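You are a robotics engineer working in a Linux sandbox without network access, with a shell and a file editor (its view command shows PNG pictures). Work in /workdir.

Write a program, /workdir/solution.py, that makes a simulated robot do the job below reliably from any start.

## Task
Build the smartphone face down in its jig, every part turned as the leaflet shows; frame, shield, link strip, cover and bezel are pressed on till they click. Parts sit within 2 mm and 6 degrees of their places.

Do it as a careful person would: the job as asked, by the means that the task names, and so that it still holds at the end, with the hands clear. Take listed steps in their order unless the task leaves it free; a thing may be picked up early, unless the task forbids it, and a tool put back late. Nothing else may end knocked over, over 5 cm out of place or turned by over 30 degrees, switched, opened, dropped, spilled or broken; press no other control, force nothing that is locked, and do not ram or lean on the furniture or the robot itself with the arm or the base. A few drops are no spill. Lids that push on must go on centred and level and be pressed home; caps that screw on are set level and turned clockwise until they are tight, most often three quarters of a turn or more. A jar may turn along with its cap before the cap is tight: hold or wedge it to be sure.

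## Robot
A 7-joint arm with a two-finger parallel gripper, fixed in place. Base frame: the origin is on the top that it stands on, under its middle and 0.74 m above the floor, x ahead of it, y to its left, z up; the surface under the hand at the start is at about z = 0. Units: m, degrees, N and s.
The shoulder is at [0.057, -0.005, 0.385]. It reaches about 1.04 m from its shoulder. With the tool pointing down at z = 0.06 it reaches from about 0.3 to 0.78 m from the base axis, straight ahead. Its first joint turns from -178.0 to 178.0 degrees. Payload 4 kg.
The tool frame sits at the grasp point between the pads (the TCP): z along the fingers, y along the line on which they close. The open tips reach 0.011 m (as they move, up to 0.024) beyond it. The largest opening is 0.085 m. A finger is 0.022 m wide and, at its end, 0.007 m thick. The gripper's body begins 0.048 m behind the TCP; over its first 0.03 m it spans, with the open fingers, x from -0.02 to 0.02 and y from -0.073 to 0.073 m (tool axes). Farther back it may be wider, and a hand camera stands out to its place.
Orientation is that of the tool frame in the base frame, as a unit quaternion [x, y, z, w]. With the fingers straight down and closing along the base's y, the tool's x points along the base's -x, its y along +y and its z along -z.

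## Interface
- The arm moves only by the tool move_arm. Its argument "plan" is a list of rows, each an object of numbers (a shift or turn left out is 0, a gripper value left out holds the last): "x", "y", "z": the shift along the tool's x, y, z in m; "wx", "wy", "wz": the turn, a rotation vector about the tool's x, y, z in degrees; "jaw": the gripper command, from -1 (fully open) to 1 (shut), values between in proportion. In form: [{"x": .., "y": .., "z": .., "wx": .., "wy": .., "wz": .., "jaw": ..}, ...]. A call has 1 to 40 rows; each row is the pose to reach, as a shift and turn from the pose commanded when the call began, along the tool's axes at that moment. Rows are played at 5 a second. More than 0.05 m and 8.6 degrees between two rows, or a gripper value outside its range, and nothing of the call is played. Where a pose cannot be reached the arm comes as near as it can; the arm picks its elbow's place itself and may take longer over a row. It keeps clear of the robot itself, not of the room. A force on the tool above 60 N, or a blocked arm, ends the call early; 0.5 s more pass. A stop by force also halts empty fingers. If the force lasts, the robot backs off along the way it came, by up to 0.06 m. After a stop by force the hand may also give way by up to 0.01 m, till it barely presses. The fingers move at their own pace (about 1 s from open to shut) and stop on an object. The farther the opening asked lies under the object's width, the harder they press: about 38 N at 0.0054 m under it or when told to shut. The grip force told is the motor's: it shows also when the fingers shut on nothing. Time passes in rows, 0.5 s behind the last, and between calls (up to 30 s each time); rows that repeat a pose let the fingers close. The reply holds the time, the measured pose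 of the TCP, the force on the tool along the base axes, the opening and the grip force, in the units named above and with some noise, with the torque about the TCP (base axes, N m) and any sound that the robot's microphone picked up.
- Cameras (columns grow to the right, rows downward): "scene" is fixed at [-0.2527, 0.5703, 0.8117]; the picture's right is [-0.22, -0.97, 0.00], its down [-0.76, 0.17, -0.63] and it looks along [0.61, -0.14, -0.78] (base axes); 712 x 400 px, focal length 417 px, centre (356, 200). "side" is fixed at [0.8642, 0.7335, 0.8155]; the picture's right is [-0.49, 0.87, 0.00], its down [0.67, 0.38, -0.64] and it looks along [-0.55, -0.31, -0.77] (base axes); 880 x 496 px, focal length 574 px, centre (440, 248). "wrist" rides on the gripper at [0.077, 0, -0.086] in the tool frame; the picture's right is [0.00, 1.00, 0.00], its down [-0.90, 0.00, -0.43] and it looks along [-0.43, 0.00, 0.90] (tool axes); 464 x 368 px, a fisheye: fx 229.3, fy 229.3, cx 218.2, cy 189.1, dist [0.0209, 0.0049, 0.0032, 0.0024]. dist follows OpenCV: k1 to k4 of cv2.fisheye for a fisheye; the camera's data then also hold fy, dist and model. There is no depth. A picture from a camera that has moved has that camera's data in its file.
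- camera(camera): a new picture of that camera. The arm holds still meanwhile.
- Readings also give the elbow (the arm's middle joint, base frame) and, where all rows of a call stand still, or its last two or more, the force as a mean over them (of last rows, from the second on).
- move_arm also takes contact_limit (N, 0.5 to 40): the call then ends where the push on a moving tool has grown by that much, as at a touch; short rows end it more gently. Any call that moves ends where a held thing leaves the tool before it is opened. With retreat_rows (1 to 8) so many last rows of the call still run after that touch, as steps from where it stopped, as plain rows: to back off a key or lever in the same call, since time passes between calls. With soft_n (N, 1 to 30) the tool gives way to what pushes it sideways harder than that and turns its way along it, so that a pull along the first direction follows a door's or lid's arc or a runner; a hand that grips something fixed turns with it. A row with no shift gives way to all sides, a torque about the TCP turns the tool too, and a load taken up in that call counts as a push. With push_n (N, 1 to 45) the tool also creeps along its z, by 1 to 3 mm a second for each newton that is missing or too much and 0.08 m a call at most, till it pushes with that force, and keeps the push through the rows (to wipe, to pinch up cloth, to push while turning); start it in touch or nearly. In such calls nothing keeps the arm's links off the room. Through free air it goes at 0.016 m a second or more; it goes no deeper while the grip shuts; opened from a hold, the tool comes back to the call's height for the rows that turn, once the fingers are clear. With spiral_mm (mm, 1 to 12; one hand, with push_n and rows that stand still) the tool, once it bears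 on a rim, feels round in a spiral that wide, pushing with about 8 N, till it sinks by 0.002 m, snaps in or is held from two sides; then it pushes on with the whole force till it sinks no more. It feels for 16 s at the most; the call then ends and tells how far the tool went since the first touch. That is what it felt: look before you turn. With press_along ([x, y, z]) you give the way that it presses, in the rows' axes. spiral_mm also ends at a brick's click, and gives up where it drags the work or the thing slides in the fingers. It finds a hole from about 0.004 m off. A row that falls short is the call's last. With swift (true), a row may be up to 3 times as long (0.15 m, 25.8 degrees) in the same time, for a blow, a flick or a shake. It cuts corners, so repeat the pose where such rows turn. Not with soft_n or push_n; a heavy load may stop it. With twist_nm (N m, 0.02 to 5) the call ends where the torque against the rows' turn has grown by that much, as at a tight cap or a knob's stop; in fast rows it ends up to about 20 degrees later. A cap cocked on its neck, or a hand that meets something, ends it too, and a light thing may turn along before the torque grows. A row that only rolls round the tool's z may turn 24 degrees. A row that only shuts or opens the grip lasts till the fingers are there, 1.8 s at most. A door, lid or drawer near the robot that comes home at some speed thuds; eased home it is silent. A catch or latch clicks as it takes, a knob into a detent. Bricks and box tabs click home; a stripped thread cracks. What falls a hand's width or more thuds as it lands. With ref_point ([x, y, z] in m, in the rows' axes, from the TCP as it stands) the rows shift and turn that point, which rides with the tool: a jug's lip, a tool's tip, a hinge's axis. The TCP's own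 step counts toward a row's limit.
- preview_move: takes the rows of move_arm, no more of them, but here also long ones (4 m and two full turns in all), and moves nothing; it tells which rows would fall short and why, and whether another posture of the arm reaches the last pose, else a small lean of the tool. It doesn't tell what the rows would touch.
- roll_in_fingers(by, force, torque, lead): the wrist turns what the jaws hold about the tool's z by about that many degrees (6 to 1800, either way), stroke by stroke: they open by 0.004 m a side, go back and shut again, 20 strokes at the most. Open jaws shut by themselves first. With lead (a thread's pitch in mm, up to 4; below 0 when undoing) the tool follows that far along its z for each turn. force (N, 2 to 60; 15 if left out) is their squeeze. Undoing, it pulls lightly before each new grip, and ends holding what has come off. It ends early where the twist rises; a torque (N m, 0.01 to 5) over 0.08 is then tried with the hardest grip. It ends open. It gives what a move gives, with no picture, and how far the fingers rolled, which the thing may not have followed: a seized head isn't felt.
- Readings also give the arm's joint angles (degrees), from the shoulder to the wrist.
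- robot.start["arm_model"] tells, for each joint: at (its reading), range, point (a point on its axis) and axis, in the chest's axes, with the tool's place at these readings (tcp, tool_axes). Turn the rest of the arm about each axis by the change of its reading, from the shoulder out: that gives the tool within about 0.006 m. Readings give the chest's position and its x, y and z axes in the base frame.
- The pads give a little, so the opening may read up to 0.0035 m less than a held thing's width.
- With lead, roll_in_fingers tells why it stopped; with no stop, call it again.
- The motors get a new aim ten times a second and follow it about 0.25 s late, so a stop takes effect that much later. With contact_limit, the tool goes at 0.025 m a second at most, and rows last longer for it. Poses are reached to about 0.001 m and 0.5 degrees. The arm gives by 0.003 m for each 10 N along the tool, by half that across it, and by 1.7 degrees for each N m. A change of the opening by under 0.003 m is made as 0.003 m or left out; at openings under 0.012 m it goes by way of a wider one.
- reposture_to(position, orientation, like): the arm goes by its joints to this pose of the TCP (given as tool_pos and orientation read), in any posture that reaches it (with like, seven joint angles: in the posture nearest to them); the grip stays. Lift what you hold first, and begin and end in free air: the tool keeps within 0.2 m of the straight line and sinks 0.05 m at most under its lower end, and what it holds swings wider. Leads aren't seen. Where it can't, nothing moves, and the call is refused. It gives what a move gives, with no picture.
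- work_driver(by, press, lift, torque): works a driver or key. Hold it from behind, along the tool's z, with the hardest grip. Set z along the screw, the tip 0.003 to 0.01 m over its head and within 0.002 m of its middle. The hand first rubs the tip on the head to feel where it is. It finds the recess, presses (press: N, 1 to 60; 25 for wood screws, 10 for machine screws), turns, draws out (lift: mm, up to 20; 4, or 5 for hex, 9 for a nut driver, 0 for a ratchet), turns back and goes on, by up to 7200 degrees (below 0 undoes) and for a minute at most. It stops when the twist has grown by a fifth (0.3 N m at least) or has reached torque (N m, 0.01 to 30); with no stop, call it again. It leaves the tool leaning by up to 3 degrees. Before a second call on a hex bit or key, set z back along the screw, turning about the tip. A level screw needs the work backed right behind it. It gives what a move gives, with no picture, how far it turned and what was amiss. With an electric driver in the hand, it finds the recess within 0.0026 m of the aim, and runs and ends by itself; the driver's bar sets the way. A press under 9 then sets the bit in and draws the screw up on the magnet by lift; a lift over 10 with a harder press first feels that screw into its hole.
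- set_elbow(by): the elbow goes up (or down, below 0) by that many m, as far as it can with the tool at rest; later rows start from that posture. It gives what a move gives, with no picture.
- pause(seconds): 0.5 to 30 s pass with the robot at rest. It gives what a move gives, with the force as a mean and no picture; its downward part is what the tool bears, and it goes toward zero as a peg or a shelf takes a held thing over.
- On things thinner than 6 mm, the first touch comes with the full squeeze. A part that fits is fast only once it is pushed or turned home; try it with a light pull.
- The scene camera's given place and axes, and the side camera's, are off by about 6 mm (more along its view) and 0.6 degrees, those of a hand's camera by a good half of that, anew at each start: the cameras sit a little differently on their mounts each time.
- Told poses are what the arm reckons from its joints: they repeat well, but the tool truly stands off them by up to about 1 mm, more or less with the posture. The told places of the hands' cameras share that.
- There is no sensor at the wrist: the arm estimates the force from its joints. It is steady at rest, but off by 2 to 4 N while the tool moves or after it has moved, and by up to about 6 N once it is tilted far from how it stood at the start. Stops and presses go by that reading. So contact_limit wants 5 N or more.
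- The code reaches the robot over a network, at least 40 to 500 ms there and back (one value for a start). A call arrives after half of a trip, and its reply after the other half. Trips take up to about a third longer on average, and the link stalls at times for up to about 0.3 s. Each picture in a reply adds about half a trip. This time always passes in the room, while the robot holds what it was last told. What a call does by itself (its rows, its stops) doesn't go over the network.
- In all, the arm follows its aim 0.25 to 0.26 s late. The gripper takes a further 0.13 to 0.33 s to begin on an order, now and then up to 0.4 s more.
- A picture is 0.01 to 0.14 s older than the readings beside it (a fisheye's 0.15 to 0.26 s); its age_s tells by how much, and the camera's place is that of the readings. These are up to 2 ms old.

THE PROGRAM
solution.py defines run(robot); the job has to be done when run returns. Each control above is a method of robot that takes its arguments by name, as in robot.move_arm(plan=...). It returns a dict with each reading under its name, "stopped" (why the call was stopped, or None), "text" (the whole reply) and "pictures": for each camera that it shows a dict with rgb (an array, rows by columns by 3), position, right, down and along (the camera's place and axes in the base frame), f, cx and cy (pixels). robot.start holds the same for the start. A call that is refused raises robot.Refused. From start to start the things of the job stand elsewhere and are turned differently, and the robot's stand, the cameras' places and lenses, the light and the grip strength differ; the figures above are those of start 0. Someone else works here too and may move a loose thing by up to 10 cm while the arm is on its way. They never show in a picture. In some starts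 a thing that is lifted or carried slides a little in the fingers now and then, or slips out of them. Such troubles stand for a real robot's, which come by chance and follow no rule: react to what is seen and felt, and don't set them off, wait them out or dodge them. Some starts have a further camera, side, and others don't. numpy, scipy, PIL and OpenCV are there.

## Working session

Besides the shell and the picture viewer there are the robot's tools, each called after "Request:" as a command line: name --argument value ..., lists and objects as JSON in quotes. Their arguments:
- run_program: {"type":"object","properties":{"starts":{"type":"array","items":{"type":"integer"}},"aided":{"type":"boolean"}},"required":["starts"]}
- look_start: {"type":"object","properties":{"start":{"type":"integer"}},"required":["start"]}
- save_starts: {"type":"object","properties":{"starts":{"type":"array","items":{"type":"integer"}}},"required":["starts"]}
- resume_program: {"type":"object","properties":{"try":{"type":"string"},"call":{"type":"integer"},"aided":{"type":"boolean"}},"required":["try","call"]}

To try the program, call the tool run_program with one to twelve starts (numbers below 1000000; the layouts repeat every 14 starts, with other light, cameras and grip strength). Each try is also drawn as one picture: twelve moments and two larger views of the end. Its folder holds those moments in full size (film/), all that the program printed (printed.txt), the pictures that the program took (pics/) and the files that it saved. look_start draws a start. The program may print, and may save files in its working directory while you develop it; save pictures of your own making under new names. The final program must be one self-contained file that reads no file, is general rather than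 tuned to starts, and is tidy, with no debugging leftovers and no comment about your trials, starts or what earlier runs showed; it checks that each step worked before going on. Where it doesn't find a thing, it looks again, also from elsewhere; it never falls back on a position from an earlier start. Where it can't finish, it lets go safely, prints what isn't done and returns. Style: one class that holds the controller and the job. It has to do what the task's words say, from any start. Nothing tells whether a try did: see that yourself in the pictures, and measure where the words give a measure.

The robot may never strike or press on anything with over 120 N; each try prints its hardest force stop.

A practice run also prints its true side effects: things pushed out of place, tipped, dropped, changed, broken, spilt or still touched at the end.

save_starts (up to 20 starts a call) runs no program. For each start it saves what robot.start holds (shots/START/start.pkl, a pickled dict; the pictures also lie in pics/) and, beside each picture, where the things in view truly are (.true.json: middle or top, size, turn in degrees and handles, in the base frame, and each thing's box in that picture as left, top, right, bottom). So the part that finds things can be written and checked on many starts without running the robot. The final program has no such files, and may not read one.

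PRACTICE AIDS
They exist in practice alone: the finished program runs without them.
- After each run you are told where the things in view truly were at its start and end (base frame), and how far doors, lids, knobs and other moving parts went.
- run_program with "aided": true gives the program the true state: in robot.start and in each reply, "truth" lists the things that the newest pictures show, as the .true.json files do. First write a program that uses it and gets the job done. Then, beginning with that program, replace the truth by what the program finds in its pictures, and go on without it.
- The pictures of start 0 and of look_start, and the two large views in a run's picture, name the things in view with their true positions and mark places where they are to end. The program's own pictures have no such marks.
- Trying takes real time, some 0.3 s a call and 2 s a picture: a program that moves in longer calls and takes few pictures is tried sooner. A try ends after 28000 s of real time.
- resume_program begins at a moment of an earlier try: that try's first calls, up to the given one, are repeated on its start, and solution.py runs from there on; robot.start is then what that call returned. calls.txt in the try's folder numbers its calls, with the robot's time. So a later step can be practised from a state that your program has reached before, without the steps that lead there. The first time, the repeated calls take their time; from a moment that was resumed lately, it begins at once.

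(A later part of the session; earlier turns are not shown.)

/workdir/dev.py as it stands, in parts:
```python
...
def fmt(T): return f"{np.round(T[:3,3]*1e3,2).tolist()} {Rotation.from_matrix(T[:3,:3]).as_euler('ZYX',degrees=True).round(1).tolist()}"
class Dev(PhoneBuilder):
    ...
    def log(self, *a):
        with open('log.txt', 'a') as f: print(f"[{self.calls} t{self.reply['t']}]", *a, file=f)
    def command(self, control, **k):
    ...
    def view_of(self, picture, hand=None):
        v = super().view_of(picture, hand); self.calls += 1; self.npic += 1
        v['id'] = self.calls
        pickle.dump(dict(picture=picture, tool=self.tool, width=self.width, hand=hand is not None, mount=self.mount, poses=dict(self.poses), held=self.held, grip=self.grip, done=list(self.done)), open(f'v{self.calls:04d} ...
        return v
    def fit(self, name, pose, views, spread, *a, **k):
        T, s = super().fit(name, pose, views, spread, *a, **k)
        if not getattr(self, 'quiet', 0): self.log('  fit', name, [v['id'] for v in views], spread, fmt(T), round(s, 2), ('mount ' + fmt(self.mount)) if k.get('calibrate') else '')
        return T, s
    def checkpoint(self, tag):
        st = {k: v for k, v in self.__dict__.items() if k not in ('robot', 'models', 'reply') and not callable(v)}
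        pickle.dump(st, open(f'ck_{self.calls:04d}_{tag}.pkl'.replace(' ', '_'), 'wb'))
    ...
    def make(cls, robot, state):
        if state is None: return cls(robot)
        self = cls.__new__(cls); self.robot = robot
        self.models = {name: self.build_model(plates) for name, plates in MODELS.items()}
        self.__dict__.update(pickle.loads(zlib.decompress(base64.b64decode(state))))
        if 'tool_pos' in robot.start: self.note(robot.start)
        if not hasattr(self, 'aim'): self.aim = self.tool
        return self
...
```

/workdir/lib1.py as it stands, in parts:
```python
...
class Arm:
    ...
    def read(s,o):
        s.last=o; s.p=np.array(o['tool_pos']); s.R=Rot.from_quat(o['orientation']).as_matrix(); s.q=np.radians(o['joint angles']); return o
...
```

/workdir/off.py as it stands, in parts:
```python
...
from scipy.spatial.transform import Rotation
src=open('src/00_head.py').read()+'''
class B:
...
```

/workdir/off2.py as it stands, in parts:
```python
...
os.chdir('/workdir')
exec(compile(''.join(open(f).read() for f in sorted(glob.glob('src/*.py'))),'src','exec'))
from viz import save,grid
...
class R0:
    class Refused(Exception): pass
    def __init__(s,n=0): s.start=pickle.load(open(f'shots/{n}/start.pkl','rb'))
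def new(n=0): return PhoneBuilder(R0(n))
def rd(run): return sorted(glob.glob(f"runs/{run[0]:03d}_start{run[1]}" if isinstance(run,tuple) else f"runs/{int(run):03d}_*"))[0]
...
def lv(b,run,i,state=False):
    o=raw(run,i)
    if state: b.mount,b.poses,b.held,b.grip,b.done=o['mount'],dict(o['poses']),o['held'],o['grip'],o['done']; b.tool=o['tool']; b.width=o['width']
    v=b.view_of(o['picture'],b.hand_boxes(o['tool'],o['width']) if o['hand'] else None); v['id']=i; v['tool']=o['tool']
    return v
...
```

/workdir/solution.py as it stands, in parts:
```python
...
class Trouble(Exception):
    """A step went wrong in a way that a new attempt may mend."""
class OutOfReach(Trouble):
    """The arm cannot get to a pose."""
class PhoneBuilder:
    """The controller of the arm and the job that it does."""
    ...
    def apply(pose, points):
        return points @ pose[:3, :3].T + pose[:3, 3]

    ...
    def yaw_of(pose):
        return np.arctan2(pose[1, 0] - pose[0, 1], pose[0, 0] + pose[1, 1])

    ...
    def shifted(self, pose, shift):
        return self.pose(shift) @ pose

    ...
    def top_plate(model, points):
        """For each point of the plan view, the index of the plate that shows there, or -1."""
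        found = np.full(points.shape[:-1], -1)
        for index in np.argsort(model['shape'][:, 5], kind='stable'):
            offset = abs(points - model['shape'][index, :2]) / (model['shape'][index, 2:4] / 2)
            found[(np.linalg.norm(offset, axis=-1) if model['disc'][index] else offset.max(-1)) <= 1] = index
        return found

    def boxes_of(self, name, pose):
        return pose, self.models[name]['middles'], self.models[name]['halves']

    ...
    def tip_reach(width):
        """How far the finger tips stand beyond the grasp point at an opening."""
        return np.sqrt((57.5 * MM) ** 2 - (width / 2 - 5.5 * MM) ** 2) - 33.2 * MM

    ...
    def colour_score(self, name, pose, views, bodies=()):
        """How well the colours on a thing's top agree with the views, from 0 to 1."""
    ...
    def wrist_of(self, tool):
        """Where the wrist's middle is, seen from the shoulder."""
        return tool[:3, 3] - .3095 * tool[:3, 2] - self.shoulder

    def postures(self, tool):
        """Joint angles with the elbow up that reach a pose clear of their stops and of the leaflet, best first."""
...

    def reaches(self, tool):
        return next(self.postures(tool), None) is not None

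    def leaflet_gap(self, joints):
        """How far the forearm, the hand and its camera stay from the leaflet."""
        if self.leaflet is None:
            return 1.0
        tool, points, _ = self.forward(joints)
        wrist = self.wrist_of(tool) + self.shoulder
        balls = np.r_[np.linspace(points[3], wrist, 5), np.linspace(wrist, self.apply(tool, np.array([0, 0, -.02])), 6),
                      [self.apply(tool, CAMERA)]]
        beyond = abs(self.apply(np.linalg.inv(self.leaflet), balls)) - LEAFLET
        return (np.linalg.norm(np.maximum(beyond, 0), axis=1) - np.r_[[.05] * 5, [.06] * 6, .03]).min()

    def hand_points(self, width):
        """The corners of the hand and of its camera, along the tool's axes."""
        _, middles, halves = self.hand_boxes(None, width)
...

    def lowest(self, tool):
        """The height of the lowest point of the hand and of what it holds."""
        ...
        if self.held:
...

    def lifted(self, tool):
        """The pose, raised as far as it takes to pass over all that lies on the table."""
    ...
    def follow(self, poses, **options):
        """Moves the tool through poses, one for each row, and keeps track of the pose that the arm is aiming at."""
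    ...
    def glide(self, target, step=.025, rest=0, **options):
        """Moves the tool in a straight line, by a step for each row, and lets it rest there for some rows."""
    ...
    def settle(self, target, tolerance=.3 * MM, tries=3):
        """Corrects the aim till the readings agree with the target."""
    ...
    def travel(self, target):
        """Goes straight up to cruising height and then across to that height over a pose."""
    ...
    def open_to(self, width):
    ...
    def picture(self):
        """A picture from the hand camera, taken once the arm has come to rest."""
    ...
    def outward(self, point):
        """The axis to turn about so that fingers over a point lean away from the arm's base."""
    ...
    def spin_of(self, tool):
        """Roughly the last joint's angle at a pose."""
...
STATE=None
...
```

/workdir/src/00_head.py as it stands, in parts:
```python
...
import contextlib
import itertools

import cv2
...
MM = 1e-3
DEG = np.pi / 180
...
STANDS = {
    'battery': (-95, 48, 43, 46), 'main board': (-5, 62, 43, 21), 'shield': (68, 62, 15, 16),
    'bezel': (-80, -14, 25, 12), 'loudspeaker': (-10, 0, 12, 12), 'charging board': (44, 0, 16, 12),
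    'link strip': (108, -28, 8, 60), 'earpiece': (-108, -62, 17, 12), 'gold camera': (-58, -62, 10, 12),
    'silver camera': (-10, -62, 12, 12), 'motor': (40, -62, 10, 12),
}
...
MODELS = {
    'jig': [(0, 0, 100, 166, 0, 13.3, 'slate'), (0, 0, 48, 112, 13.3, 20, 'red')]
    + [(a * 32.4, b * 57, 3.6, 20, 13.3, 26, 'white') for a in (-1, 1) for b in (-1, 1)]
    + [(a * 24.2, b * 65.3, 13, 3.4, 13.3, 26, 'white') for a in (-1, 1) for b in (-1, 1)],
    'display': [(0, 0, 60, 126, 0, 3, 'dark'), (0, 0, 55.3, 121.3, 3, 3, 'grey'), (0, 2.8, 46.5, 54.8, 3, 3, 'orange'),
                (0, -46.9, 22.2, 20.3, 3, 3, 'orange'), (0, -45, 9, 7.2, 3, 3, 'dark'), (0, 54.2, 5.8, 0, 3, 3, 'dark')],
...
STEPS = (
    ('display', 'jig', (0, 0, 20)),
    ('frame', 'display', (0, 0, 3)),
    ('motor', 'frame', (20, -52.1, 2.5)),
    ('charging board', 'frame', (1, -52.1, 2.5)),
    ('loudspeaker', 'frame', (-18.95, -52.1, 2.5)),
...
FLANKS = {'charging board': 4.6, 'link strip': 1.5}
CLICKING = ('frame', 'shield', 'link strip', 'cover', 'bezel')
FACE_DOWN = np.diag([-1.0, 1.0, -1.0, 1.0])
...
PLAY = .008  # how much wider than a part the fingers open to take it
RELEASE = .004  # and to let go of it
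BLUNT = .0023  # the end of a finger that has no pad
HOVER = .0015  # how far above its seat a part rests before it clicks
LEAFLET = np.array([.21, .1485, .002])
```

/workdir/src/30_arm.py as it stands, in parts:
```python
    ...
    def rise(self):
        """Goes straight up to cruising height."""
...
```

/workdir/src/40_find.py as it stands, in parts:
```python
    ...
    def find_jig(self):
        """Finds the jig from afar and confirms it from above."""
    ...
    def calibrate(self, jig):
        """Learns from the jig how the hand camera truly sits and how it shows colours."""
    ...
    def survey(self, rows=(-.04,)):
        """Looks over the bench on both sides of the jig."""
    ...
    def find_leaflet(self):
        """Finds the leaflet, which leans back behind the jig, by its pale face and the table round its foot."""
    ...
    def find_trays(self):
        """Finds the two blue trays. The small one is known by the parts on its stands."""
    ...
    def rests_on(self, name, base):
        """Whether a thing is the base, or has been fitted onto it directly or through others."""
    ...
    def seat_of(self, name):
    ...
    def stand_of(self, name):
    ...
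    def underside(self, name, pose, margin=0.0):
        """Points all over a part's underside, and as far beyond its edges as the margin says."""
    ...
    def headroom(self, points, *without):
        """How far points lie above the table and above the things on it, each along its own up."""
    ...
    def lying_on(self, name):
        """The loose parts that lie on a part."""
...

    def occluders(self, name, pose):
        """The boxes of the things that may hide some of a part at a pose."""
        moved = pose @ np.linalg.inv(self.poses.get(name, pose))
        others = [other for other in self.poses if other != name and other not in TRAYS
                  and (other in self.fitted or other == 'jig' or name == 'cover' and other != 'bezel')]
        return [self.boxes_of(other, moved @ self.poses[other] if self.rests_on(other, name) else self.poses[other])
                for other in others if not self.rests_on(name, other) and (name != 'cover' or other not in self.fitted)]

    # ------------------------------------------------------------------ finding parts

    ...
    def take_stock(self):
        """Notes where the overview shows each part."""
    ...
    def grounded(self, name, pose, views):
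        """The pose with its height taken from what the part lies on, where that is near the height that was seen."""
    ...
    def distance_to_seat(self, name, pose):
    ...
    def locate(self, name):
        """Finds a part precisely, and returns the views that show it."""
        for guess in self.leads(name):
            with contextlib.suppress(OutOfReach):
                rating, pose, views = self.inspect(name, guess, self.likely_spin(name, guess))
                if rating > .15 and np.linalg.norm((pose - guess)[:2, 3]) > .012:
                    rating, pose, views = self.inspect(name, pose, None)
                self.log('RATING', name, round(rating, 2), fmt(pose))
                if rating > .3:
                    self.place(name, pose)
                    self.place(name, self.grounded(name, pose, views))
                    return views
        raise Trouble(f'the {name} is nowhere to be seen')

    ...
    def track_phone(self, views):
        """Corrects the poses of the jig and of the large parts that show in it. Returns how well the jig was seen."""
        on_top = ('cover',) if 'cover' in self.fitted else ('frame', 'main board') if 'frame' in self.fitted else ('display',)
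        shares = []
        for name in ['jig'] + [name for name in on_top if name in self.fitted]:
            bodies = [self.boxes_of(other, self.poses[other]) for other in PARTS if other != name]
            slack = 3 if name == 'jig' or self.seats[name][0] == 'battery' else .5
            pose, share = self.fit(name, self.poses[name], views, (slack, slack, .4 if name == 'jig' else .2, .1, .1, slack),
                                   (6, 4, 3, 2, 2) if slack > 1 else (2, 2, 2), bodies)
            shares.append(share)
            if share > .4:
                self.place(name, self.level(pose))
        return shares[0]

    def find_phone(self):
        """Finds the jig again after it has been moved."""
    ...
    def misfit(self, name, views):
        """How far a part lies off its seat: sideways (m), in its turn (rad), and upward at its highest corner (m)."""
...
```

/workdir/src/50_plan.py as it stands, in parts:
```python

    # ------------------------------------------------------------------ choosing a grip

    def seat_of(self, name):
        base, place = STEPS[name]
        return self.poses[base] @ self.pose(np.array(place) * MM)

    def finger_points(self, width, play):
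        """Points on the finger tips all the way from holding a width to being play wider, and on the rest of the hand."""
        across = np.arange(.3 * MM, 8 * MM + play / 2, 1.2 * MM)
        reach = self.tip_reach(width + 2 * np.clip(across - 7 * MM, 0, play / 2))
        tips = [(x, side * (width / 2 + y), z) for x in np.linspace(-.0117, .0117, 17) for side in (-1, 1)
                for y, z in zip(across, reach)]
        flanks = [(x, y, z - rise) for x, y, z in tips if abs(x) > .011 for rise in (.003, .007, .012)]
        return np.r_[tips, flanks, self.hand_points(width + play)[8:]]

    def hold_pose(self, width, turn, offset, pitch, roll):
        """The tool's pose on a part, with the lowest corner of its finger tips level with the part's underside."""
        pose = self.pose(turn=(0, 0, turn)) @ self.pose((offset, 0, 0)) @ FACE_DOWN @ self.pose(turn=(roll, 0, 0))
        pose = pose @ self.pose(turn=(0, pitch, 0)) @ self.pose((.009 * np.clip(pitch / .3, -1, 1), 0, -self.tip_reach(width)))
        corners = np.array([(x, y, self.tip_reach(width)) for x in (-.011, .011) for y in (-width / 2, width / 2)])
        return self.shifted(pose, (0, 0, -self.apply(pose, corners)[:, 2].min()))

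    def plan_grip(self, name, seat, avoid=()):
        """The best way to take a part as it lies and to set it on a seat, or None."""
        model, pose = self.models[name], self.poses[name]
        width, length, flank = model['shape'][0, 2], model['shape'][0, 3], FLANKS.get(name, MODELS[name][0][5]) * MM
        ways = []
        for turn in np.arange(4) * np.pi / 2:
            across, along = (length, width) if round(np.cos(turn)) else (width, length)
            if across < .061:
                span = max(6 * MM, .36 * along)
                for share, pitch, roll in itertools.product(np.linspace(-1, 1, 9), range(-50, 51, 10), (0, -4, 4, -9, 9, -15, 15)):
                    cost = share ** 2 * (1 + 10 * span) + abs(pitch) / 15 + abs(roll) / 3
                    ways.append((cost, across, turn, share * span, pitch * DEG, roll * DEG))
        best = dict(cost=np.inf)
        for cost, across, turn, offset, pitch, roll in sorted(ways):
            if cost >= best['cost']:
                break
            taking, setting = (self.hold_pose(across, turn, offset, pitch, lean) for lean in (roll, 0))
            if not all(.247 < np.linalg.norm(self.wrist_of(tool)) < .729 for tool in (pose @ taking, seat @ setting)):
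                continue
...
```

```bash
cd /workdir; cat > ed.py <<'E'
def sub(f,a,b):
    f='src/'+f; s=open(f).read(); assert s.count(a)==1,(f,a,s.count(a)); open(f,'w').write(s.replace(a,b))
def between(f,a,b,new):
    f='src/'+f; s=open(f).read(); i=s.index(a); j=s.index(b,i) if b else len(s); open(f,'w').write(s[:i]+new+s[j:])
E
python3 - <<'E'
from ed import *
between('40_find.py',"    def occluders","    # ------------------------------------------------------------------ finding parts",'''    def occluders(self, name, pose):
        """The boxes of the parts that may hide some of a thing at a pose."""
        moved = pose @ np.linalg.inv(self.poses.get(name, pose))
        return [self.boxes_of(other, moved @ self.poses[other] if self.rests_on(other, name) else self.poses[other])
                for other in PARTS if other in self.poses and other not in (name, self.seats.get(name, ('',))[0])]

''')
sub('40_find.py',"            bodies = [self.boxes_of(other, self.poses[other]) for other in PARTS if other != name]\n","")
sub('40_find.py',"(6, 4, 3, 2, 2) if slack > 1 else (2, 2, 2), bodies)","(6, 4, 3, 2, 2) if slack > 1 else (2, 2, 2), self.occluders(name, self.poses[name]))")
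open('src/50_plan.py','w').write('''
    # ------------------------------------------------------------------ choosing a grip

    def finger_points(self, width, play, inset=-.3 * MM):
        """Points on the finger tips all the way from holding a width to being play wider, and on the rest of the hand."""
        across = np.arange(-inset, 8 * MM + play / 2, 1.2 * MM)
        reach = self.tip_reach(width + 2 * np.clip(across - 7 * MM, 0, play / 2))
        tips = [(x, side * (width / 2 + y), z) for x in np.linspace(-.0117, .0117, 17) for side in (-1, 1)
                for y, z in zip(across, reach)]
        flanks = [(x, y, z - rise) for x, y, z in tips if abs(x) > .011 for rise in (.003, .007, .012)]
        return np.r_[tips, flanks, self.hand_points(width + play)[8:]]

    def hold_pose(self, width, turn, offset=0.0, pitch=0.0, roll=0.0):
        """The tool's pose on a part, with the lowest corner of its finger tips level with the part's underside."""
        pose = self.pose(turn=(0, 0, turn)) @ self.pose((offset, 0, 0)) @ FACE_DOWN @ self.pose(turn=(roll, 0, 0))
        pose = pose @ self.pose(turn=(0, pitch, 0)) @ self.pose((.009 * np.clip(pitch / .3, -1, 1), 0, -self.tip_reach(width)))
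        corners = np.array([(x, y, self.tip_reach(width)) for x in (-.011, .011) for y in (-width / 2, width / 2)])
        return self.shifted(pose, (0, 0, -self.apply(pose, corners)[:, 2].min()))

    @functools.lru_cache(maxsize=None)
    def ways_to_hold(self, name):
        """The ways to put the fingers round a part, plainest first: (cost, width, pitch, roll, taking pose, setting pose)."""
        width, length = self.models[name]['shape'][0, 2:4]
        ways = []
        for turn in np.arange(4) * np.pi / 2:
            across, along = (length, width) if round(np.cos(turn)) else (width, length)
            if across < .061:
                span = max(6 * MM, .36 * along)
                for share, pitch, roll in itertools.product(np.linspace(-1, 1, 9), range(-50, 51, 10), (0, -4, 4, -9, 9, -15, 15)):
                    holds = [self.hold_pose(across, turn, share * span, pitch * DEG, lean * DEG) for lean in (roll, 0)]
                    cost = share ** 2 * (1 + 10 * span) + abs(pitch) / 15 + abs(roll) / 3
                    ways.append((cost, across, pitch * DEG, roll * DEG, *holds))
        return sorted(ways, key=lambda way: way[0])

    def plan_grip(self, name, pose, seat):
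        """The best way to take a part that lies at a pose and to set it on a seat, or None."""
        flank = FLANKS.get(name, MODELS[name][0][5]) * MM
        best = dict(cost=np.inf)
        for cost, width, pitch, roll, taking, setting in self.ways_to_hold(name):
            if cost >= best['cost']:
                break
            stretches = [np.linalg.norm(self.wrist_of(tool)) for tool in (pose @ taking, seat @ setting)]
            if not .247 < min(stretches) <= max(stretches) < .729:
                continue
            to_take = -self.headroom(self.apply(pose @ taking, self.finger_points(width, PLAY)), name).min()
            to_set = -self.headroom(self.apply(seat @ setting, self.finger_points(width, RELEASE, .5 * MM)), name).min()
            top = flank - BLUNT * np.cos(pitch) - width * abs(np.sin(roll))
            lift = max(to_take / pose[2, 2], min(to_set + .3 * MM, top - 1.2 * MM), top - min(3 * MM, flank + .4 * MM))
            bite, drop = top - lift, max(0, to_set - lift)
            if bite < -.5 * MM or drop > 2.6 * MM:
                continue
            taking, setting = self.shifted(taking, (0, 0, lift)), self.shifted(setting, (0, 0, lift))
            cost += 3 * max(0, 1.2 - bite / MM) + max(0, 2 - bite / MM) + drop / MM + sum(60 * max(0, s - .7) for s in stretches)
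            cost += sum(1.5 for other, hold in self.failed_holds if other == name and abs(hold - taking)[:3, :3].max() < .1)
            if cost < best['cost']:
                tools = [tool for end in (pose @ taking, seat @ setting) for tool in (end, self.lifted(end))]
                joints = [next(self.postures(tool), None) for tool in tools]
                if all(posture is not None for posture in joints):
                    cost += sum(abs(posture[2]) + max(0, abs(posture[6]) - 2.8) for posture in joints) / 2
                    cost += .1 * (abs(joints[0][6] - self.joints[6]) + abs(joints[2][6] - joints[0][6]))
                    if cost < best['cost'] and all(self.reaches(tool) for tool in tools):
                        best = dict(cost=cost, hold=taking, width=width, bite=bite)
        return best if 'hold' in best else None

    def free_spots(self, name):
        """Poses on the trays' stands where a part would lie firmly with nothing near it."""
        stands = [self.poses['large tray'] @ self.pose((x, 0, .011)) for x in (0, .046, .092)]
        stands += [self.stand_of(other) for other in STANDS]
        feet = np.array(list(itertools.product((-1, 1), (-1, 1), (0,)))) * self.models[name]['size'] * (
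            (.3, .48, 0) if name == 'cover' else .3)
        spots = [stand @ self.pose(turn=(0, 0, turn)) for stand in stands for turn in np.arange(4) * np.pi / 2]
        return [spot for spot in spots if abs(self.headroom(self.apply(spot, feet), name)).max() < .5 * MM
                and self.headroom(self.underside(name, spot, 3 * MM), name).min() > -.5 * MM
                and np.linalg.norm((spot - self.poses[name])[:2, 3]) > .01]

    def plan_detour(self, name):
        """The best free spot to move a part to, from which it can go on to its seat: (cost, spot, plan), or None."""
        options = []
        for spot in sorted(self.free_spots(name), key=lambda spot: np.linalg.norm((spot - self.poses[name])[:2, 3]))[:12]:
            plan = self.plan_grip(name, self.poses[name], spot)
            onward = plan and self.plan_grip(name, spot, self.seat_of(name))
            if onward:
                options.append((plan['cost'] + onward['cost'], spot, plan))
        return min(options, key=lambda option: option[0], default=None)

    def awkwardness(self, name, pose):
        """How hard a part would be to pick up at a pose. Where it can't be, the nearer its end is the better."""
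        plan = self.plan_grip(name, pose, pose)
        ends = self.apply(pose, np.array([(0, 1, 0), (0, -1, 0)]) * self.models[name]['size'][1])
        return plan['cost'] if plan else 30 + 100 * max(0, np.linalg.norm((ends - self.shoulder)[:, :2], axis=1).min() - .5)

    def plan_shove(self, name):
        """The pose to slide a part to, so that it becomes easier to pick up, or None."""
        pose = self.poses[name]
        inward = np.cross((0, 0, -1), self.outward(pose[:3, 3]))
        size = self.models[name]['size'][:2].mean()
        sunk = min(0, self.headroom(self.underside(name, pose, -1.5 * MM), name).min())
        options = [(self.awkwardness(name, pose) - .5, None)]
        for distance, bearing, turn in itertools.product(np.array([.1, .25, .4]) * size, range(0, 360, 60), (0, -15, 15, -30, 30)):
            shift = distance * self.pose(turn=(0, 0, bearing * DEG))[:3, :3] @ inward
            path = [self.pose(pose[:3, 3] + share * shift, (0, 0, share * turn * DEG)) @ self.pose(-pose[:3, 3]) @ pose for share in (.5, 1)]
            if all(self.headroom(self.underside(name, stop, -1.5 * MM), name).min() > sunk - MM for stop in path):
                options.append((self.awkwardness(name, path[1]) + distance / size + abs(turn) / 60, path[1]))
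        return min(options, key=lambda option: option[0])[1]
''')
sub('00_head.py',"import itertools\n","import functools\nimport itertools\n")
open('src/60_job.py','w').write('''
    # ------------------------------------------------------------------ carrying parts

    def take(self, name, plan, views):
        """Grips a part as planned and lifts it."""
        self.log('PLAN', name, fmt(self.poses[name]), 'hold', fmt(plan['hold'] @ FACE_DOWN), *(f'{k} {plan[k]:.4f}' for k in ('cost', 'width', 'bite')))
        width, planned = plan['width'], self.poses[name]
        self.open_to(width + PLAY)
        self.travel(planned @ plan['hold'])
        view = self.picture()
        if self.colour_score(name, planned, [view], self.occluders(name, planned)) < .5 * self.colour_score(name, planned, views, self.occluders(name, planned)):
            raise Trouble(f'the {name} is no longer where it was')
        pose, share = self.fit(name, planned, [view], (4, 4, .02, .05, .05, 4), (6, 4, 3, 2, 2), self.occluders(name, planned))
        self.log('last look', fmt(np.linalg.inv(planned) @ pose), share)
        self.place(name, pose)
        if share < .3 or np.linalg.norm((pose - planned)[:3, 3]) > 3 * MM:
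            raise Trouble(f'the {name} is no longer where it was')
        tool = pose @ plan['hold']
        self.glide(self.shifted(tool, .008 * pose[:3, 2]), step=.012)
        self.glide(tool, step=2 * MM, rest=3, contact_limit=7)
        if not self.reply['stopped']:
            self.settle(tool, .5 * MM, 1)
        self.log('at grip', fmt(np.linalg.inv(tool) @ self.tool))
        self.failed_holds.append((name, plan['hold']))
        squeeze = np.clip(1.5 * plan['bite'], 2.7 * MM, 3.5 * MM)
        self.open_to(width - squeeze)
        if self.reply['gripper_force'] < 5:
            self.open_to(width + RELEASE)
            self.open_to(width - squeeze - MM)
        self.log('closed', fmt(np.linalg.inv(tool) @ self.tool), self.width, self.reply['gripper_force'], self.force)
        if abs(self.width - width) > 2 * MM or self.reply['gripper_force'] < 2.5:
            self.open_to(width + PLAY)
            raise Trouble(f'the fingers missed the {name}')
        self.held, self.held_width = name, self.width
        self.grip = self.squared(np.linalg.inv(self.tool) @ pose)
        self.glide(self.shifted(self.aim, (0, 0, .008)), step=.003)
        self.rise()
        self.failed_holds.pop()

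    def squared(self, grip):
        """A part's pose in the hand once the pads have centred it and laid its sides flat against them."""
        middle = self.pose((0, 0, self.models[self.held]['shape'][0, 5] / 2))
        grip = grip @ middle
        axis = grip[:3, np.argmax(abs(grip[1, :2]))]
        grip[:3, :3] = self.pose(turn=np.cross(axis * np.sign(axis[1]), (0, 1, 0)))[:3, :3] @ grip[:3, :3]
        grip[1, 3] = 0
        return grip @ np.linalg.inv(middle)

    def track_held(self, view):
        """Corrects the held part's pose in the hand from a picture, also after it has slid or swung in the fingers."""
        name = self.held
        crosswise = abs(self.grip[1, 0]) > .7
        spread = (.4, 3, .3, 3, .5, 1) if crosswise else (3, .4, .3, .5, 3, 1)
        tip = self.pose((0, 0, self.tip_reach(self.width)))
        fits = []
        for swing, slide in itertools.product((0, -10, 10), (0, -4, 4)):
            start = self.tool @ tip @ self.pose((slide * MM, 0, 0), (0, swing * DEG, 0)) @ np.linalg.inv(tip) @ self.grip
            riders = [self.boxes_of(other, start @ np.linalg.inv(self.poses[name]) @ self.poses[other])
                      for other in self.fitted if self.rests_on(other, name)]
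            pose, share = self.fit(name, start, [view], spread, (5, 4, 3, 2, 2), riders)
            fits.append((share * self.colour_score(name, pose, [view], riders) * (.8 if swing or slide else 1), pose))
            if fits[0][0] > .45:
                break
        rating, pose = max(fits, key=lambda entry: entry[0])
        self.log('   grip', fmt(np.linalg.inv(self.poses[name]) @ pose), round(rating, 2), len(fits))
        if rating > .15:
            self.grip = np.linalg.inv(self.tool) @ pose
            self.place(name, pose)
        return rating > .15

    def rub(self, centre, radius):
        """Moves the tool once round a small level circle and back to its centre."""
        angles = np.linspace(0, 2.25 * np.pi, 10)
        self.follow([self.shifted(centre, (radius * np.cos(angle), radius * np.sin(angle), 0)) for angle in angles] + [centre] * 2)

    def set_in(self, name):
        """Carries the held part to its seat, lines it up by sight, lowers it and lets go."""
        rim = -self.headroom(self.underside(name, self.seat_of(name), 2 * MM), name).min()
        self.travel(self.seat_of(name) @ np.linalg.inv(self.grip))
        for height in (rim + .003, rim + .0015):
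            view = self.picture()
            if not self.track_held(view):
                raise Trouble(f'the {name} does not show in the fingers')
            if self.track_phone([view]) < .3:
                self.find_phone()
                self.travel(self.seat_of(name) @ np.linalg.inv(self.grip))
                self.track_phone([self.picture()])
            tool = self.seat_of(name) @ np.linalg.inv(self.grip)
            drop = max(0, -self.headroom(self.apply(tool, self.finger_points(self.width, RELEASE)), name).min())
            if drop > 4 * MM:
                raise Trouble(f'the {name} has shifted in the fingers')
            self.glide(self.shifted(tool, (0, 0, max(height, drop + MM))), step=.008, rest=2)
        floor = max(drop, HOVER if name in CLICKING else 0)
        self.log('above', 'rim', round(rim / MM, 1), 'drop', round(drop / MM, 1), fmt(np.linalg.inv(self.seat_of(name)) @ self.poses[name]))
        self.settle(self.shifted(tool, (0, 0, max(rim, floor) + .6 * MM)), .3 * MM, 4)
        for radius in (1.1 * MM, 1.8 * MM, 2.5 * MM, None):
            self.glide(self.shifted(self.aim, (0, 0, tool[2, 3] + floor - .8 * MM - self.aim[2, 3])), step=.7 * MM, rest=3, contact_limit=6)
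            self.log('down', fmt(np.linalg.inv(self.seat_of(name)) @ self.poses[name]), self.force)
            if radius is None or rim < floor + MM or self.tool[2, 3] < tool[2, 3] + floor + min(1.3 * MM, (rim - floor) / 2):
                break
            self.rub(self.shifted(tool, (0, 0, self.tool[2, 3] - 1.2 * MM - tool[2, 3])), radius)
            self.glide(self.shifted(self.tool, (0, 0, -.5 * MM)))
        self.release()
        self.place(name, self.seat_of(name))

    def release(self):
        self.held = None
        self.open_to(self.held_width + RELEASE)
        self.glide(self.shifted(self.aim, (0, 0, .008)), step=.003)
        self.rise()

    def set_down(self, spot=None):
        """Puts the held part down gently, on a spot or else right where it is."""
        name = self.held
        if spot is not None:
            self.travel(spot @ np.linalg.inv(self.grip))
            self.track_held(self.picture())
            self.glide(self.lifted(spot @ np.linalg.inv(self.grip)))
        points = np.r_[self.underside(name, self.poses[name]), self.apply(self.tool, self.finger_points(self.width, RELEASE))]
        fall = self.headroom(points, name).min()
        self.glide(self.shifted(self.aim, (0, 0, min(0, .005 - fall))), step=.008)
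        self.glide(self.shifted(self.aim, (0, 0, -.001 - min(fall, .005))), step=MM, rest=2, contact_limit=6)
        self.release()

    def let_go(self):
        """Leaves the hand empty and raised."""
        if self.held:
            name = self.held
            for spot in self.free_spots(name):
                if self.held and self.reaches(spot @ np.linalg.inv(self.grip)):
                    with contextlib.suppress(Trouble):
                        self.set_down(spot)
        with contextlib.suppress(Trouble):
            if self.held:
                self.set_down()
        with contextlib.suppress(Trouble):
            self.rise()

    # ------------------------------------------------------------------ pushing parts

    def touch_pose(self, name, opening, move):
        """A pose of the tool with its tips on the middle of a part's top, from which it can make a move."""
        pose, model = self.poses[name], self.models[name]
        height = model['shape'][self.top_plate(model, np.zeros((1, 2)))[0], 5] if name == 'cover' else model['size'][2]
        top = self.pose(self.apply(pose, np.array([0, 0, height])), (0, 0, self.yaw_of(pose)))
        turns = np.arange(0, 360, 15 if opening else 90) * DEG
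        options = []
        for turn, pitch in itertools.product(turns, np.array([0, -10, 10, -20, 20, -30, 30, -40, 40, -50, 50]) * DEG):
            tool = top @ self.hold_pose(opening, turn, 0, pitch)
            crowding = max(0, MM - self.headroom(self.apply(tool, self.finger_points(opening, 0)), name).min())
            stretch = max(np.linalg.norm(self.wrist_of(end)) for end in (tool, move @ tool))
            options.append((3 * abs(pitch) + 500 * crowding + 60 * max(0, stretch - .7) + .1 * abs(self.spin_of(tool) - self.joints[6]), tool))
        for _, tool in sorted(options, key=lambda option: option[0]):
            if all(self.reaches(end) for end in (tool, self.lifted(tool), move @ tool)):
                return tool
        raise OutOfReach(f'the {name} is out of reach')

    def slide(self, name, goal, wiggle=0.0):
        """Slides a part toward a pose with the finger tips resting on its top."""
        pose = self.poses[name]
        shift = (goal - pose)[:3, 3] * (1, 1, 0)
        turn = self.yaw_of(goal @ np.linalg.inv(pose))
        moves = [self.pose(pose[:3, 3] + share * shift, (0, 0, share * turn)) @ self.pose(-pose[:3, 3])
                 for share in np.linspace(0, 1.2, 4 + int(max(np.linalg.norm(shift) / (2 * MM), abs(turn) / (2 * DEG))))[:40]]
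        opening = max(0, min(.04, self.models[name]['size'][:2].min() - .026))
        self.open_to(opening)
        tool = self.touch_pose(name, opening, moves[-1])
        self.log('SLIDE', name, np.round(shift / MM, 1), round(turn / DEG), fmt(tool @ FACE_DOWN))
        self.travel(tool)
        self.glide(self.shifted(tool, (0, 0, .005)), step=.008)
        self.glide(self.shifted(tool, (0, 0, -.005)), step=.5 * MM, contact_limit=5)
        tool = self.shifted(tool, (0, 0, self.tool[2, 3] - 1.5 * MM - tool[2, 3]))
        self.follow([move @ tool for move in moves])
        self.log('slid', fmt(np.linalg.inv(self.aim) @ self.tool), self.force)
        if wiggle:
            self.rub(self.aim, wiggle)
        self.glide(self.shifted(self.aim, (0, 0, .008)), step=.003)
        self.rise()
        self.place(name, moves[int(.7 * len(moves))] @ pose)

    def press(self, name, force):
        """Presses on the middle of a part with the shut fingers."""
        self.open_to(0)
        tool = self.touch_pose(name, 0, np.eye(4))
        self.travel(tool)
        self.glide(self.shifted(tool, (0, 0, .004)), step=.008)
        self.glide(self.shifted(tool, (0, 0, -.004 - force / 2000)), step=.6 * MM, contact_limit=force)
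        self.log('pressed', name, fmt(np.linalg.inv(tool) @ self.tool), self.force)
        self.glide(self.shifted(self.aim, (0, 0, .008)), step=.002)
        self.rise()

    def press_strip(self, force):
        """Presses on the link strip with one finger while the other, on the shield, keeps the main board from tipping."""
        ends = self.apply(self.poses['main board'], np.array([(-10, 6, 7.5), (-3, -41, 7.5)]) * MM)
        way = ends[1] - ends[0]
        opening = np.linalg.norm(way) - .007
        self.open_to(opening)
        tools = [self.pose(ends.mean(0), (0, 0, np.arctan2(way[1], way[0]))) @ self.hold_pose(opening, turn) for turn in (-np.pi / 2, np.pi / 2)]
        tool = min(tools, key=lambda tool: abs(self.spin_of(tool)) + 10 * (not self.reaches(tool)))
        self.travel(tool)
        self.glide(self.shifted(tool, (0, 0, .003)), step=.008, rest=2)
        snaps, drift = self.snaps, np.zeros(3)
        for depth in np.arange(0, 40, 2) * MM:
            self.glide(self.shifted(tool, drift - (0, 0, depth)), step=1.5 * MM, rest=3)
            error = (tool - self.tool)[:3, 3]
            drift += np.clip(.5 * error * (1, 1, 0), -MM, MM)
            if self.snaps > snaps or self.force[2] > force or error[2] > .009 or self.reply['stopped']:
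                break
        self.log('pressed strip', round(depth / MM), np.round(error / MM, 1), self.force, self.snaps - snaps)
        self.glide(self.shifted(tool, (0, 0, .004)), step=3 * MM)
        self.rise()

    # ------------------------------------------------------------------ the job

    def move_aside(self, name, views, detour):
        """Moves a part to a free stand, or slides it to where it is easier to pick up."""
        if detour and self.awkwardness(name, self.poses[name]) < AWKWARD + 3:
            goal = None
        else:
            goal = self.plan_shove(name)
        if goal is not None:
            self.slide(name, goal)
        elif detour:
            self.take(name, detour[2], views)
            self.set_down(detour[1])
        else:
            raise Trouble(f'the fingers find no room at the {name}')

    def bring(self, name, views):
        """Sets a part on its seat, or else does one thing that makes way for that."""
        for other in self.lying_on(name):
            views = self.locate(other)
            if other in self.lying_on(name):
                return self.move_aside(other, views, self.plan_detour(other))
            return None
        plan = self.plan_grip(name, self.poses[name], self.seat_of(name))
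        if not plan or plan['cost'] > AWKWARD:
            detour = self.plan_detour(name)
            self.log('awkward', plan and plan['cost'], detour and detour[0])
            if not plan or self.awkwardness(name, self.poses[name]) > AWKWARD + 3 and self.plan_shove(name) is not None:
                return self.move_aside(name, views, detour)
        self.take(name, plan, views)
        return self.set_in(name)

    def install(self, name):
        """Works on a part till it is seen on its seat and, if it is one that clicks, has been heard to."""
        snaps, presses, nudges = self.snaps, 0, 0
        for _ in range(14):
            try:
                self.open_to(.085)
                views = self.locate(name)
                if self.distance_to_seat(name, self.poses[name]) > .006:
                    self.bring(name, views)
                    continue
                aside, turned, raised = self.misfit(name, views)
                waiting = name in CLICKING and self.snaps == snaps
                slack = 1 + nudges / 3
                if aside > 1.1 * MM * slack or turned > 3 * DEG * slack or raised > 1.3 * MM * slack + HOVER * waiting:
                    self.log('NUDGE', name)
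                    nudges += 1
                    if (turned > 15 * DEG or self.seats[name][0] == 'main board') and self.plan_grip(name, self.poses[name], self.seat_of(name)):
                        self.bring(name, views)
                    else:
                        self.slide(name, self.seat_of(name), 1.2 * MM)
                elif waiting and presses < 3:
                    presses += 1
                    if name == 'link strip':
                        self.press_strip(43 + 3 * presses)
                    else:
                        self.press(name, 25 + 5 * presses)
                else:
                    if waiting:
                        print(f'no click was heard from the {name}')
                    return
            except Trouble as trouble:
                print(f'{trouble}; trying again')
                self.let_go()
        raise Trouble(f'the {name} could not be put in its place')

    def prepare(self):
        """Gets to know the bench."""
        for attempt in range(3):
            try:
                self.calibrate(self.find_jig())
                break
            except Trouble:
                if attempt == 2:
                    raise
        self.survey()
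        self.find_leaflet()
        self.find_trays()
        self.take_stock()

    def build(self):
        """Does the whole job, and leaves the hand empty and clear of it."""
        try:
            self.prepare()
            for name, base, place in STEPS:
                self.log('=====', name)
                self.seats[name] = base, place
                self.fitted.discard(name)
                self.install(name)
                self.fitted.add(name)
            print('the phone is built')
        except Trouble as trouble:
            print(f'{trouble}; not done: {", ".join(name for name in PARTS if name not in self.fitted)}')
        self.let_go()
        with contextlib.suppress(Trouble):
            self.open_to(.085)
            self.glide(self.shifted(self.aim, (0, 0, max(0, .12 - self.lowest(self.aim)))))
''')
sub('00_head.py',"LEAFLET =","AWKWARD = 6  # the cost from which a grip is worth preparing for\nLEAFLET =")
E
cat > mk.py <<'E'
"""mk.py [exp.py [checkpoint.pkl]] : builds solution.py"""
import sys,glob,base64,zlib
s=''.join(open(f).read() for f in sorted(glob.glob('src/*.py')))
if len(sys.argv)>1:
    state=repr(base64.b64encode(zlib.compress(open(sys.argv[2],'rb').read())).decode()) if len(sys.argv)>2 else 'None'
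    s+=open('dev.py').read()+f'\nSTATE={state}\n'+open(sys.argv[1]).read()
else:
    s=''.join(l for l in s.splitlines(True) if not l.strip().startswith('self.log('))
open('solution.py','w').write(s)
compile(s,'solution.py','exec')
E
sed -i 's/done=list(self.done))/fitted=set(self.fitted), seats=dict(self.seats))/' dev.py
python3 - <<'E'
s=open('/workdir/dev.py').read()
s=s.replace("    def checkpoint(self, tag):","""    def reaches(self, tool):
        r = super().reaches(tool)
        if next(self.postures(tool), None) is not None and np.linalg.norm(tool[:2, 3]) <= .42: self.calls += 1
        return r
    def install(self, name):
        self.command('pause', seconds=.5); self.checkpoint(name)
        return super().install(name)
    def prepare(self):
        self.quiet = 1; super().prepare(); self.quiet = 0
    def let_go(self):
        import sys
        self.log('TROUBLE', sys.exc_info()[1]); super().let_go()
    def checkpoint(self, tag):""")
open('/workdir/dev.py','w').write(s)
s=open('/workdir/off2.py').read()
s=s.replace("b.mount,b.poses,b.held,b.grip,b.done=o['mount'],dict(o['poses']),o['held'],o['grip'],o['done'];","b.mount,b.poses,b.held,b.grip,b.fitted=o['mount'],dict(o['poses']),o['held'],o['grip'],set(o.get('fitted',o.get('done',()))); b.seats.update(o.get('seats',{}));")
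s=s.replace("    def __init__(s,n=0): s.start","    def preview_move(s,plan): return dict(text='every row is in reach')\n    def __init__(s,n=0): s.start")
s=s.replace("def new(n=0): return PhoneBuilder(R0(n))","PhoneBuilder.log=lambda self,*a: print(*a)\ndef new(n=0): return PhoneBuilder(R0(n))\ndef ck(run,tag):\n    b=new(); b.__dict__.update(pickle.load(open(sorted(glob.glob(f'{rd(run)}/ck_*{tag}*.pkl'))[0],'rb'))); return b")
open('/workdir/off2.py','w').write(s)
E
cat > e_job.py <<'E'
def run(robot):
    b=Dev.make(robot,STATE)
    try:
        if STATE is not None:
            global STEPS
            i=next(i for i,s in enumerate(STEPS) if s[0] not in b.fitted and b.seats[s[0]]==s[1:]); STEPS=STEPS[i:]; b.prepare=lambda:None
        b.build()
    except Exception: print(traceback.format_exc()[-700:])
E
python3 mk.py e_job.py; ls runs/025*/ck*survey* runs/02[0-4]*/ck*survey* runs/01*/ck*survey* | tr '\n' ' '
```

```text
runs/012_start7/ck_0051_survey.pkl runs/013_start12/ck_0051_survey.pkl runs/013_start26/ck_0050_survey.pkl runs/014_start11/ck_0064_survey.pkl runs/014_start12/ck_0059_survey.pkl runs/014_start6/ck_0067_survey.pkl runs/015_start11/ck_0051_survey.pkl runs/015_start12/ck_0051_survey.pkl runs/015_start6/ck_0051_survey.pkl runs/015_start9/ck_0051_survey.pkl ls: cannot access 'runs/025*/ck*survey*': No such file or directory
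ls: cannot access 'runs/02[0-4]*/ck*survey*': No such file or directory
```

```bash
cd /workdir; cat > t6.py <<'E'
from off2 import *
b=ck((15,12),'survey'); b.fitted=set(); b.failed_holds=[]; b.seats={name: (base, place) for name, base, place in reversed(STEPS)}
def show(p): return p and f"hold {fmt(p['hold']@FACE_DOWN)} "+' '.join(f'{k} {p[k]:.4f}' for k in ('cost','width','bite'))
for name,base,place in STEPS:
    b.seats[name]=base,place; b.fitted.discard(name)
    b.place(name,b.grounded(name,b.poses[name],[]) if 0 else b.poses[name])
    t=time.time(); p=b.plan_grip(name,b.poses[name],b.seat_of(name)); print(name,show(p),b.lying_on(name),round(time.time()-t,1))
    if name=='cover':
        t=time.time(); d=b.plan_detour(name); print('  detour',d and (d[0],fmt(d[1]),show(d[2])),round(time.time()-t,1))
        t=time.time(); g=b.plan_shove(name); print('  shove',fmt(b.poses[name]),g is not None and fmt(g),round(time.time()-t,1))
    b.place(name,b.seat_of(name)); b.fitted.add(name)
    if name in CLICKING: print('   touch',fmt(np.linalg.inv(b.poses[name])@b.touch_pose(name,0,np.eye(4))@FACE_DOWN))
E
python3 t6.py
```

```text
display hold [0.0, 0.0, 16.52] [-90.0, 0.0, 0.0] cost 0.1033 width 0.0600 bite 0.0030 [] 0.2
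frame hold [-0.0, -24.7, 20.59] [90.0, 20.0, 0.0] cost 3.9014 width 0.0600 bite 0.0012 [] 0.5
   touch [-0.0, 0.0, 29.04] [0.0, 0.0, 0.0]
motor hold [0.0, 0.0, 26.57] [0.0, 0.0, 0.0] cost 1.0622 width 0.0148 bite 0.0012 [] 0.5
charging board hold [0.0, 0.0, 25.37] [0.0, 0.0, 0.0] cost 2.2555 width 0.0148 bite 0.0012 [] 1.1
loudspeaker hold [-3.0, 0.0, 26.47] [0.0, 0.0, 0.0] cost 1.4136 width 0.0148 bite 0.0012 [] 0.7
silver camera hold [0.0, 0.0, 26.17] [0.0, 0.0, 0.0] cost 1.4604 width 0.0146 bite 0.0012 [] 0.7
gold camera hold [-3.0, 0.0, 25.97] [0.0, 0.0, 0.0] cost 1.9274 width 0.0146 bite 0.0012 [] 0.8
earpiece hold [0.0, 0.0, 26.77] [0.0, 0.0, 0.0] cost 0.8639 width 0.0147 bite 0.0012 [] 0.5
battery hold [0.0, 0.0, 22.0] [-90.0, 0.0, 0.0] cost 2.0470 width 0.0521 bite 0.0012 [] 0.8
main board hold [0.0, 0.0, 23.8] [0.0, 0.0, 0.0] cost 0.8534 width 0.0262 bite 0.0012 [] 0.5
shield hold [0.0, 0.0, 23.48] [90.0, 0.0, 0.0] cost 1.5122 width 0.0185 bite 0.0012 [] 0.7
   touch [-0.0, -0.0, 26.84] [-0.0, 0.0, 0.0]
link strip hold [0.0, 0.0, 21.6] [90.0, 0.0, 0.0] cost 0.3041 width 0.0100 bite 0.0019 [] 0.2
   touch [0.0, 0.0, 26.44] [-0.0, 0.0, 0.0]
main board hold [0.0, 0.0, 20.46] [-90.0, 0.0, 0.0] cost 3.4087 width 0.0523 bite 0.0012 [] 2.3
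cover None [] 0.5
  detour None 0.3
  shove [812.88, 299.57, 3.33] [177.3, -0.1, 0.3] [791.27, 290.97, 3.33] [162.3, -0.1, 0.3] 2.2
   touch [-0.0, 0.0, 33.04] [0.0, 0.0, 0.0]
bezel hold [0.0, 0.0, 23.4] [-90.0, 0.0, 0.0] cost 0.1748 width 0.0301 bite 0.0020 [] 0.4
   touch [0.0, 0.0, 28.24] [0.0, 0.0, 0.0]
```

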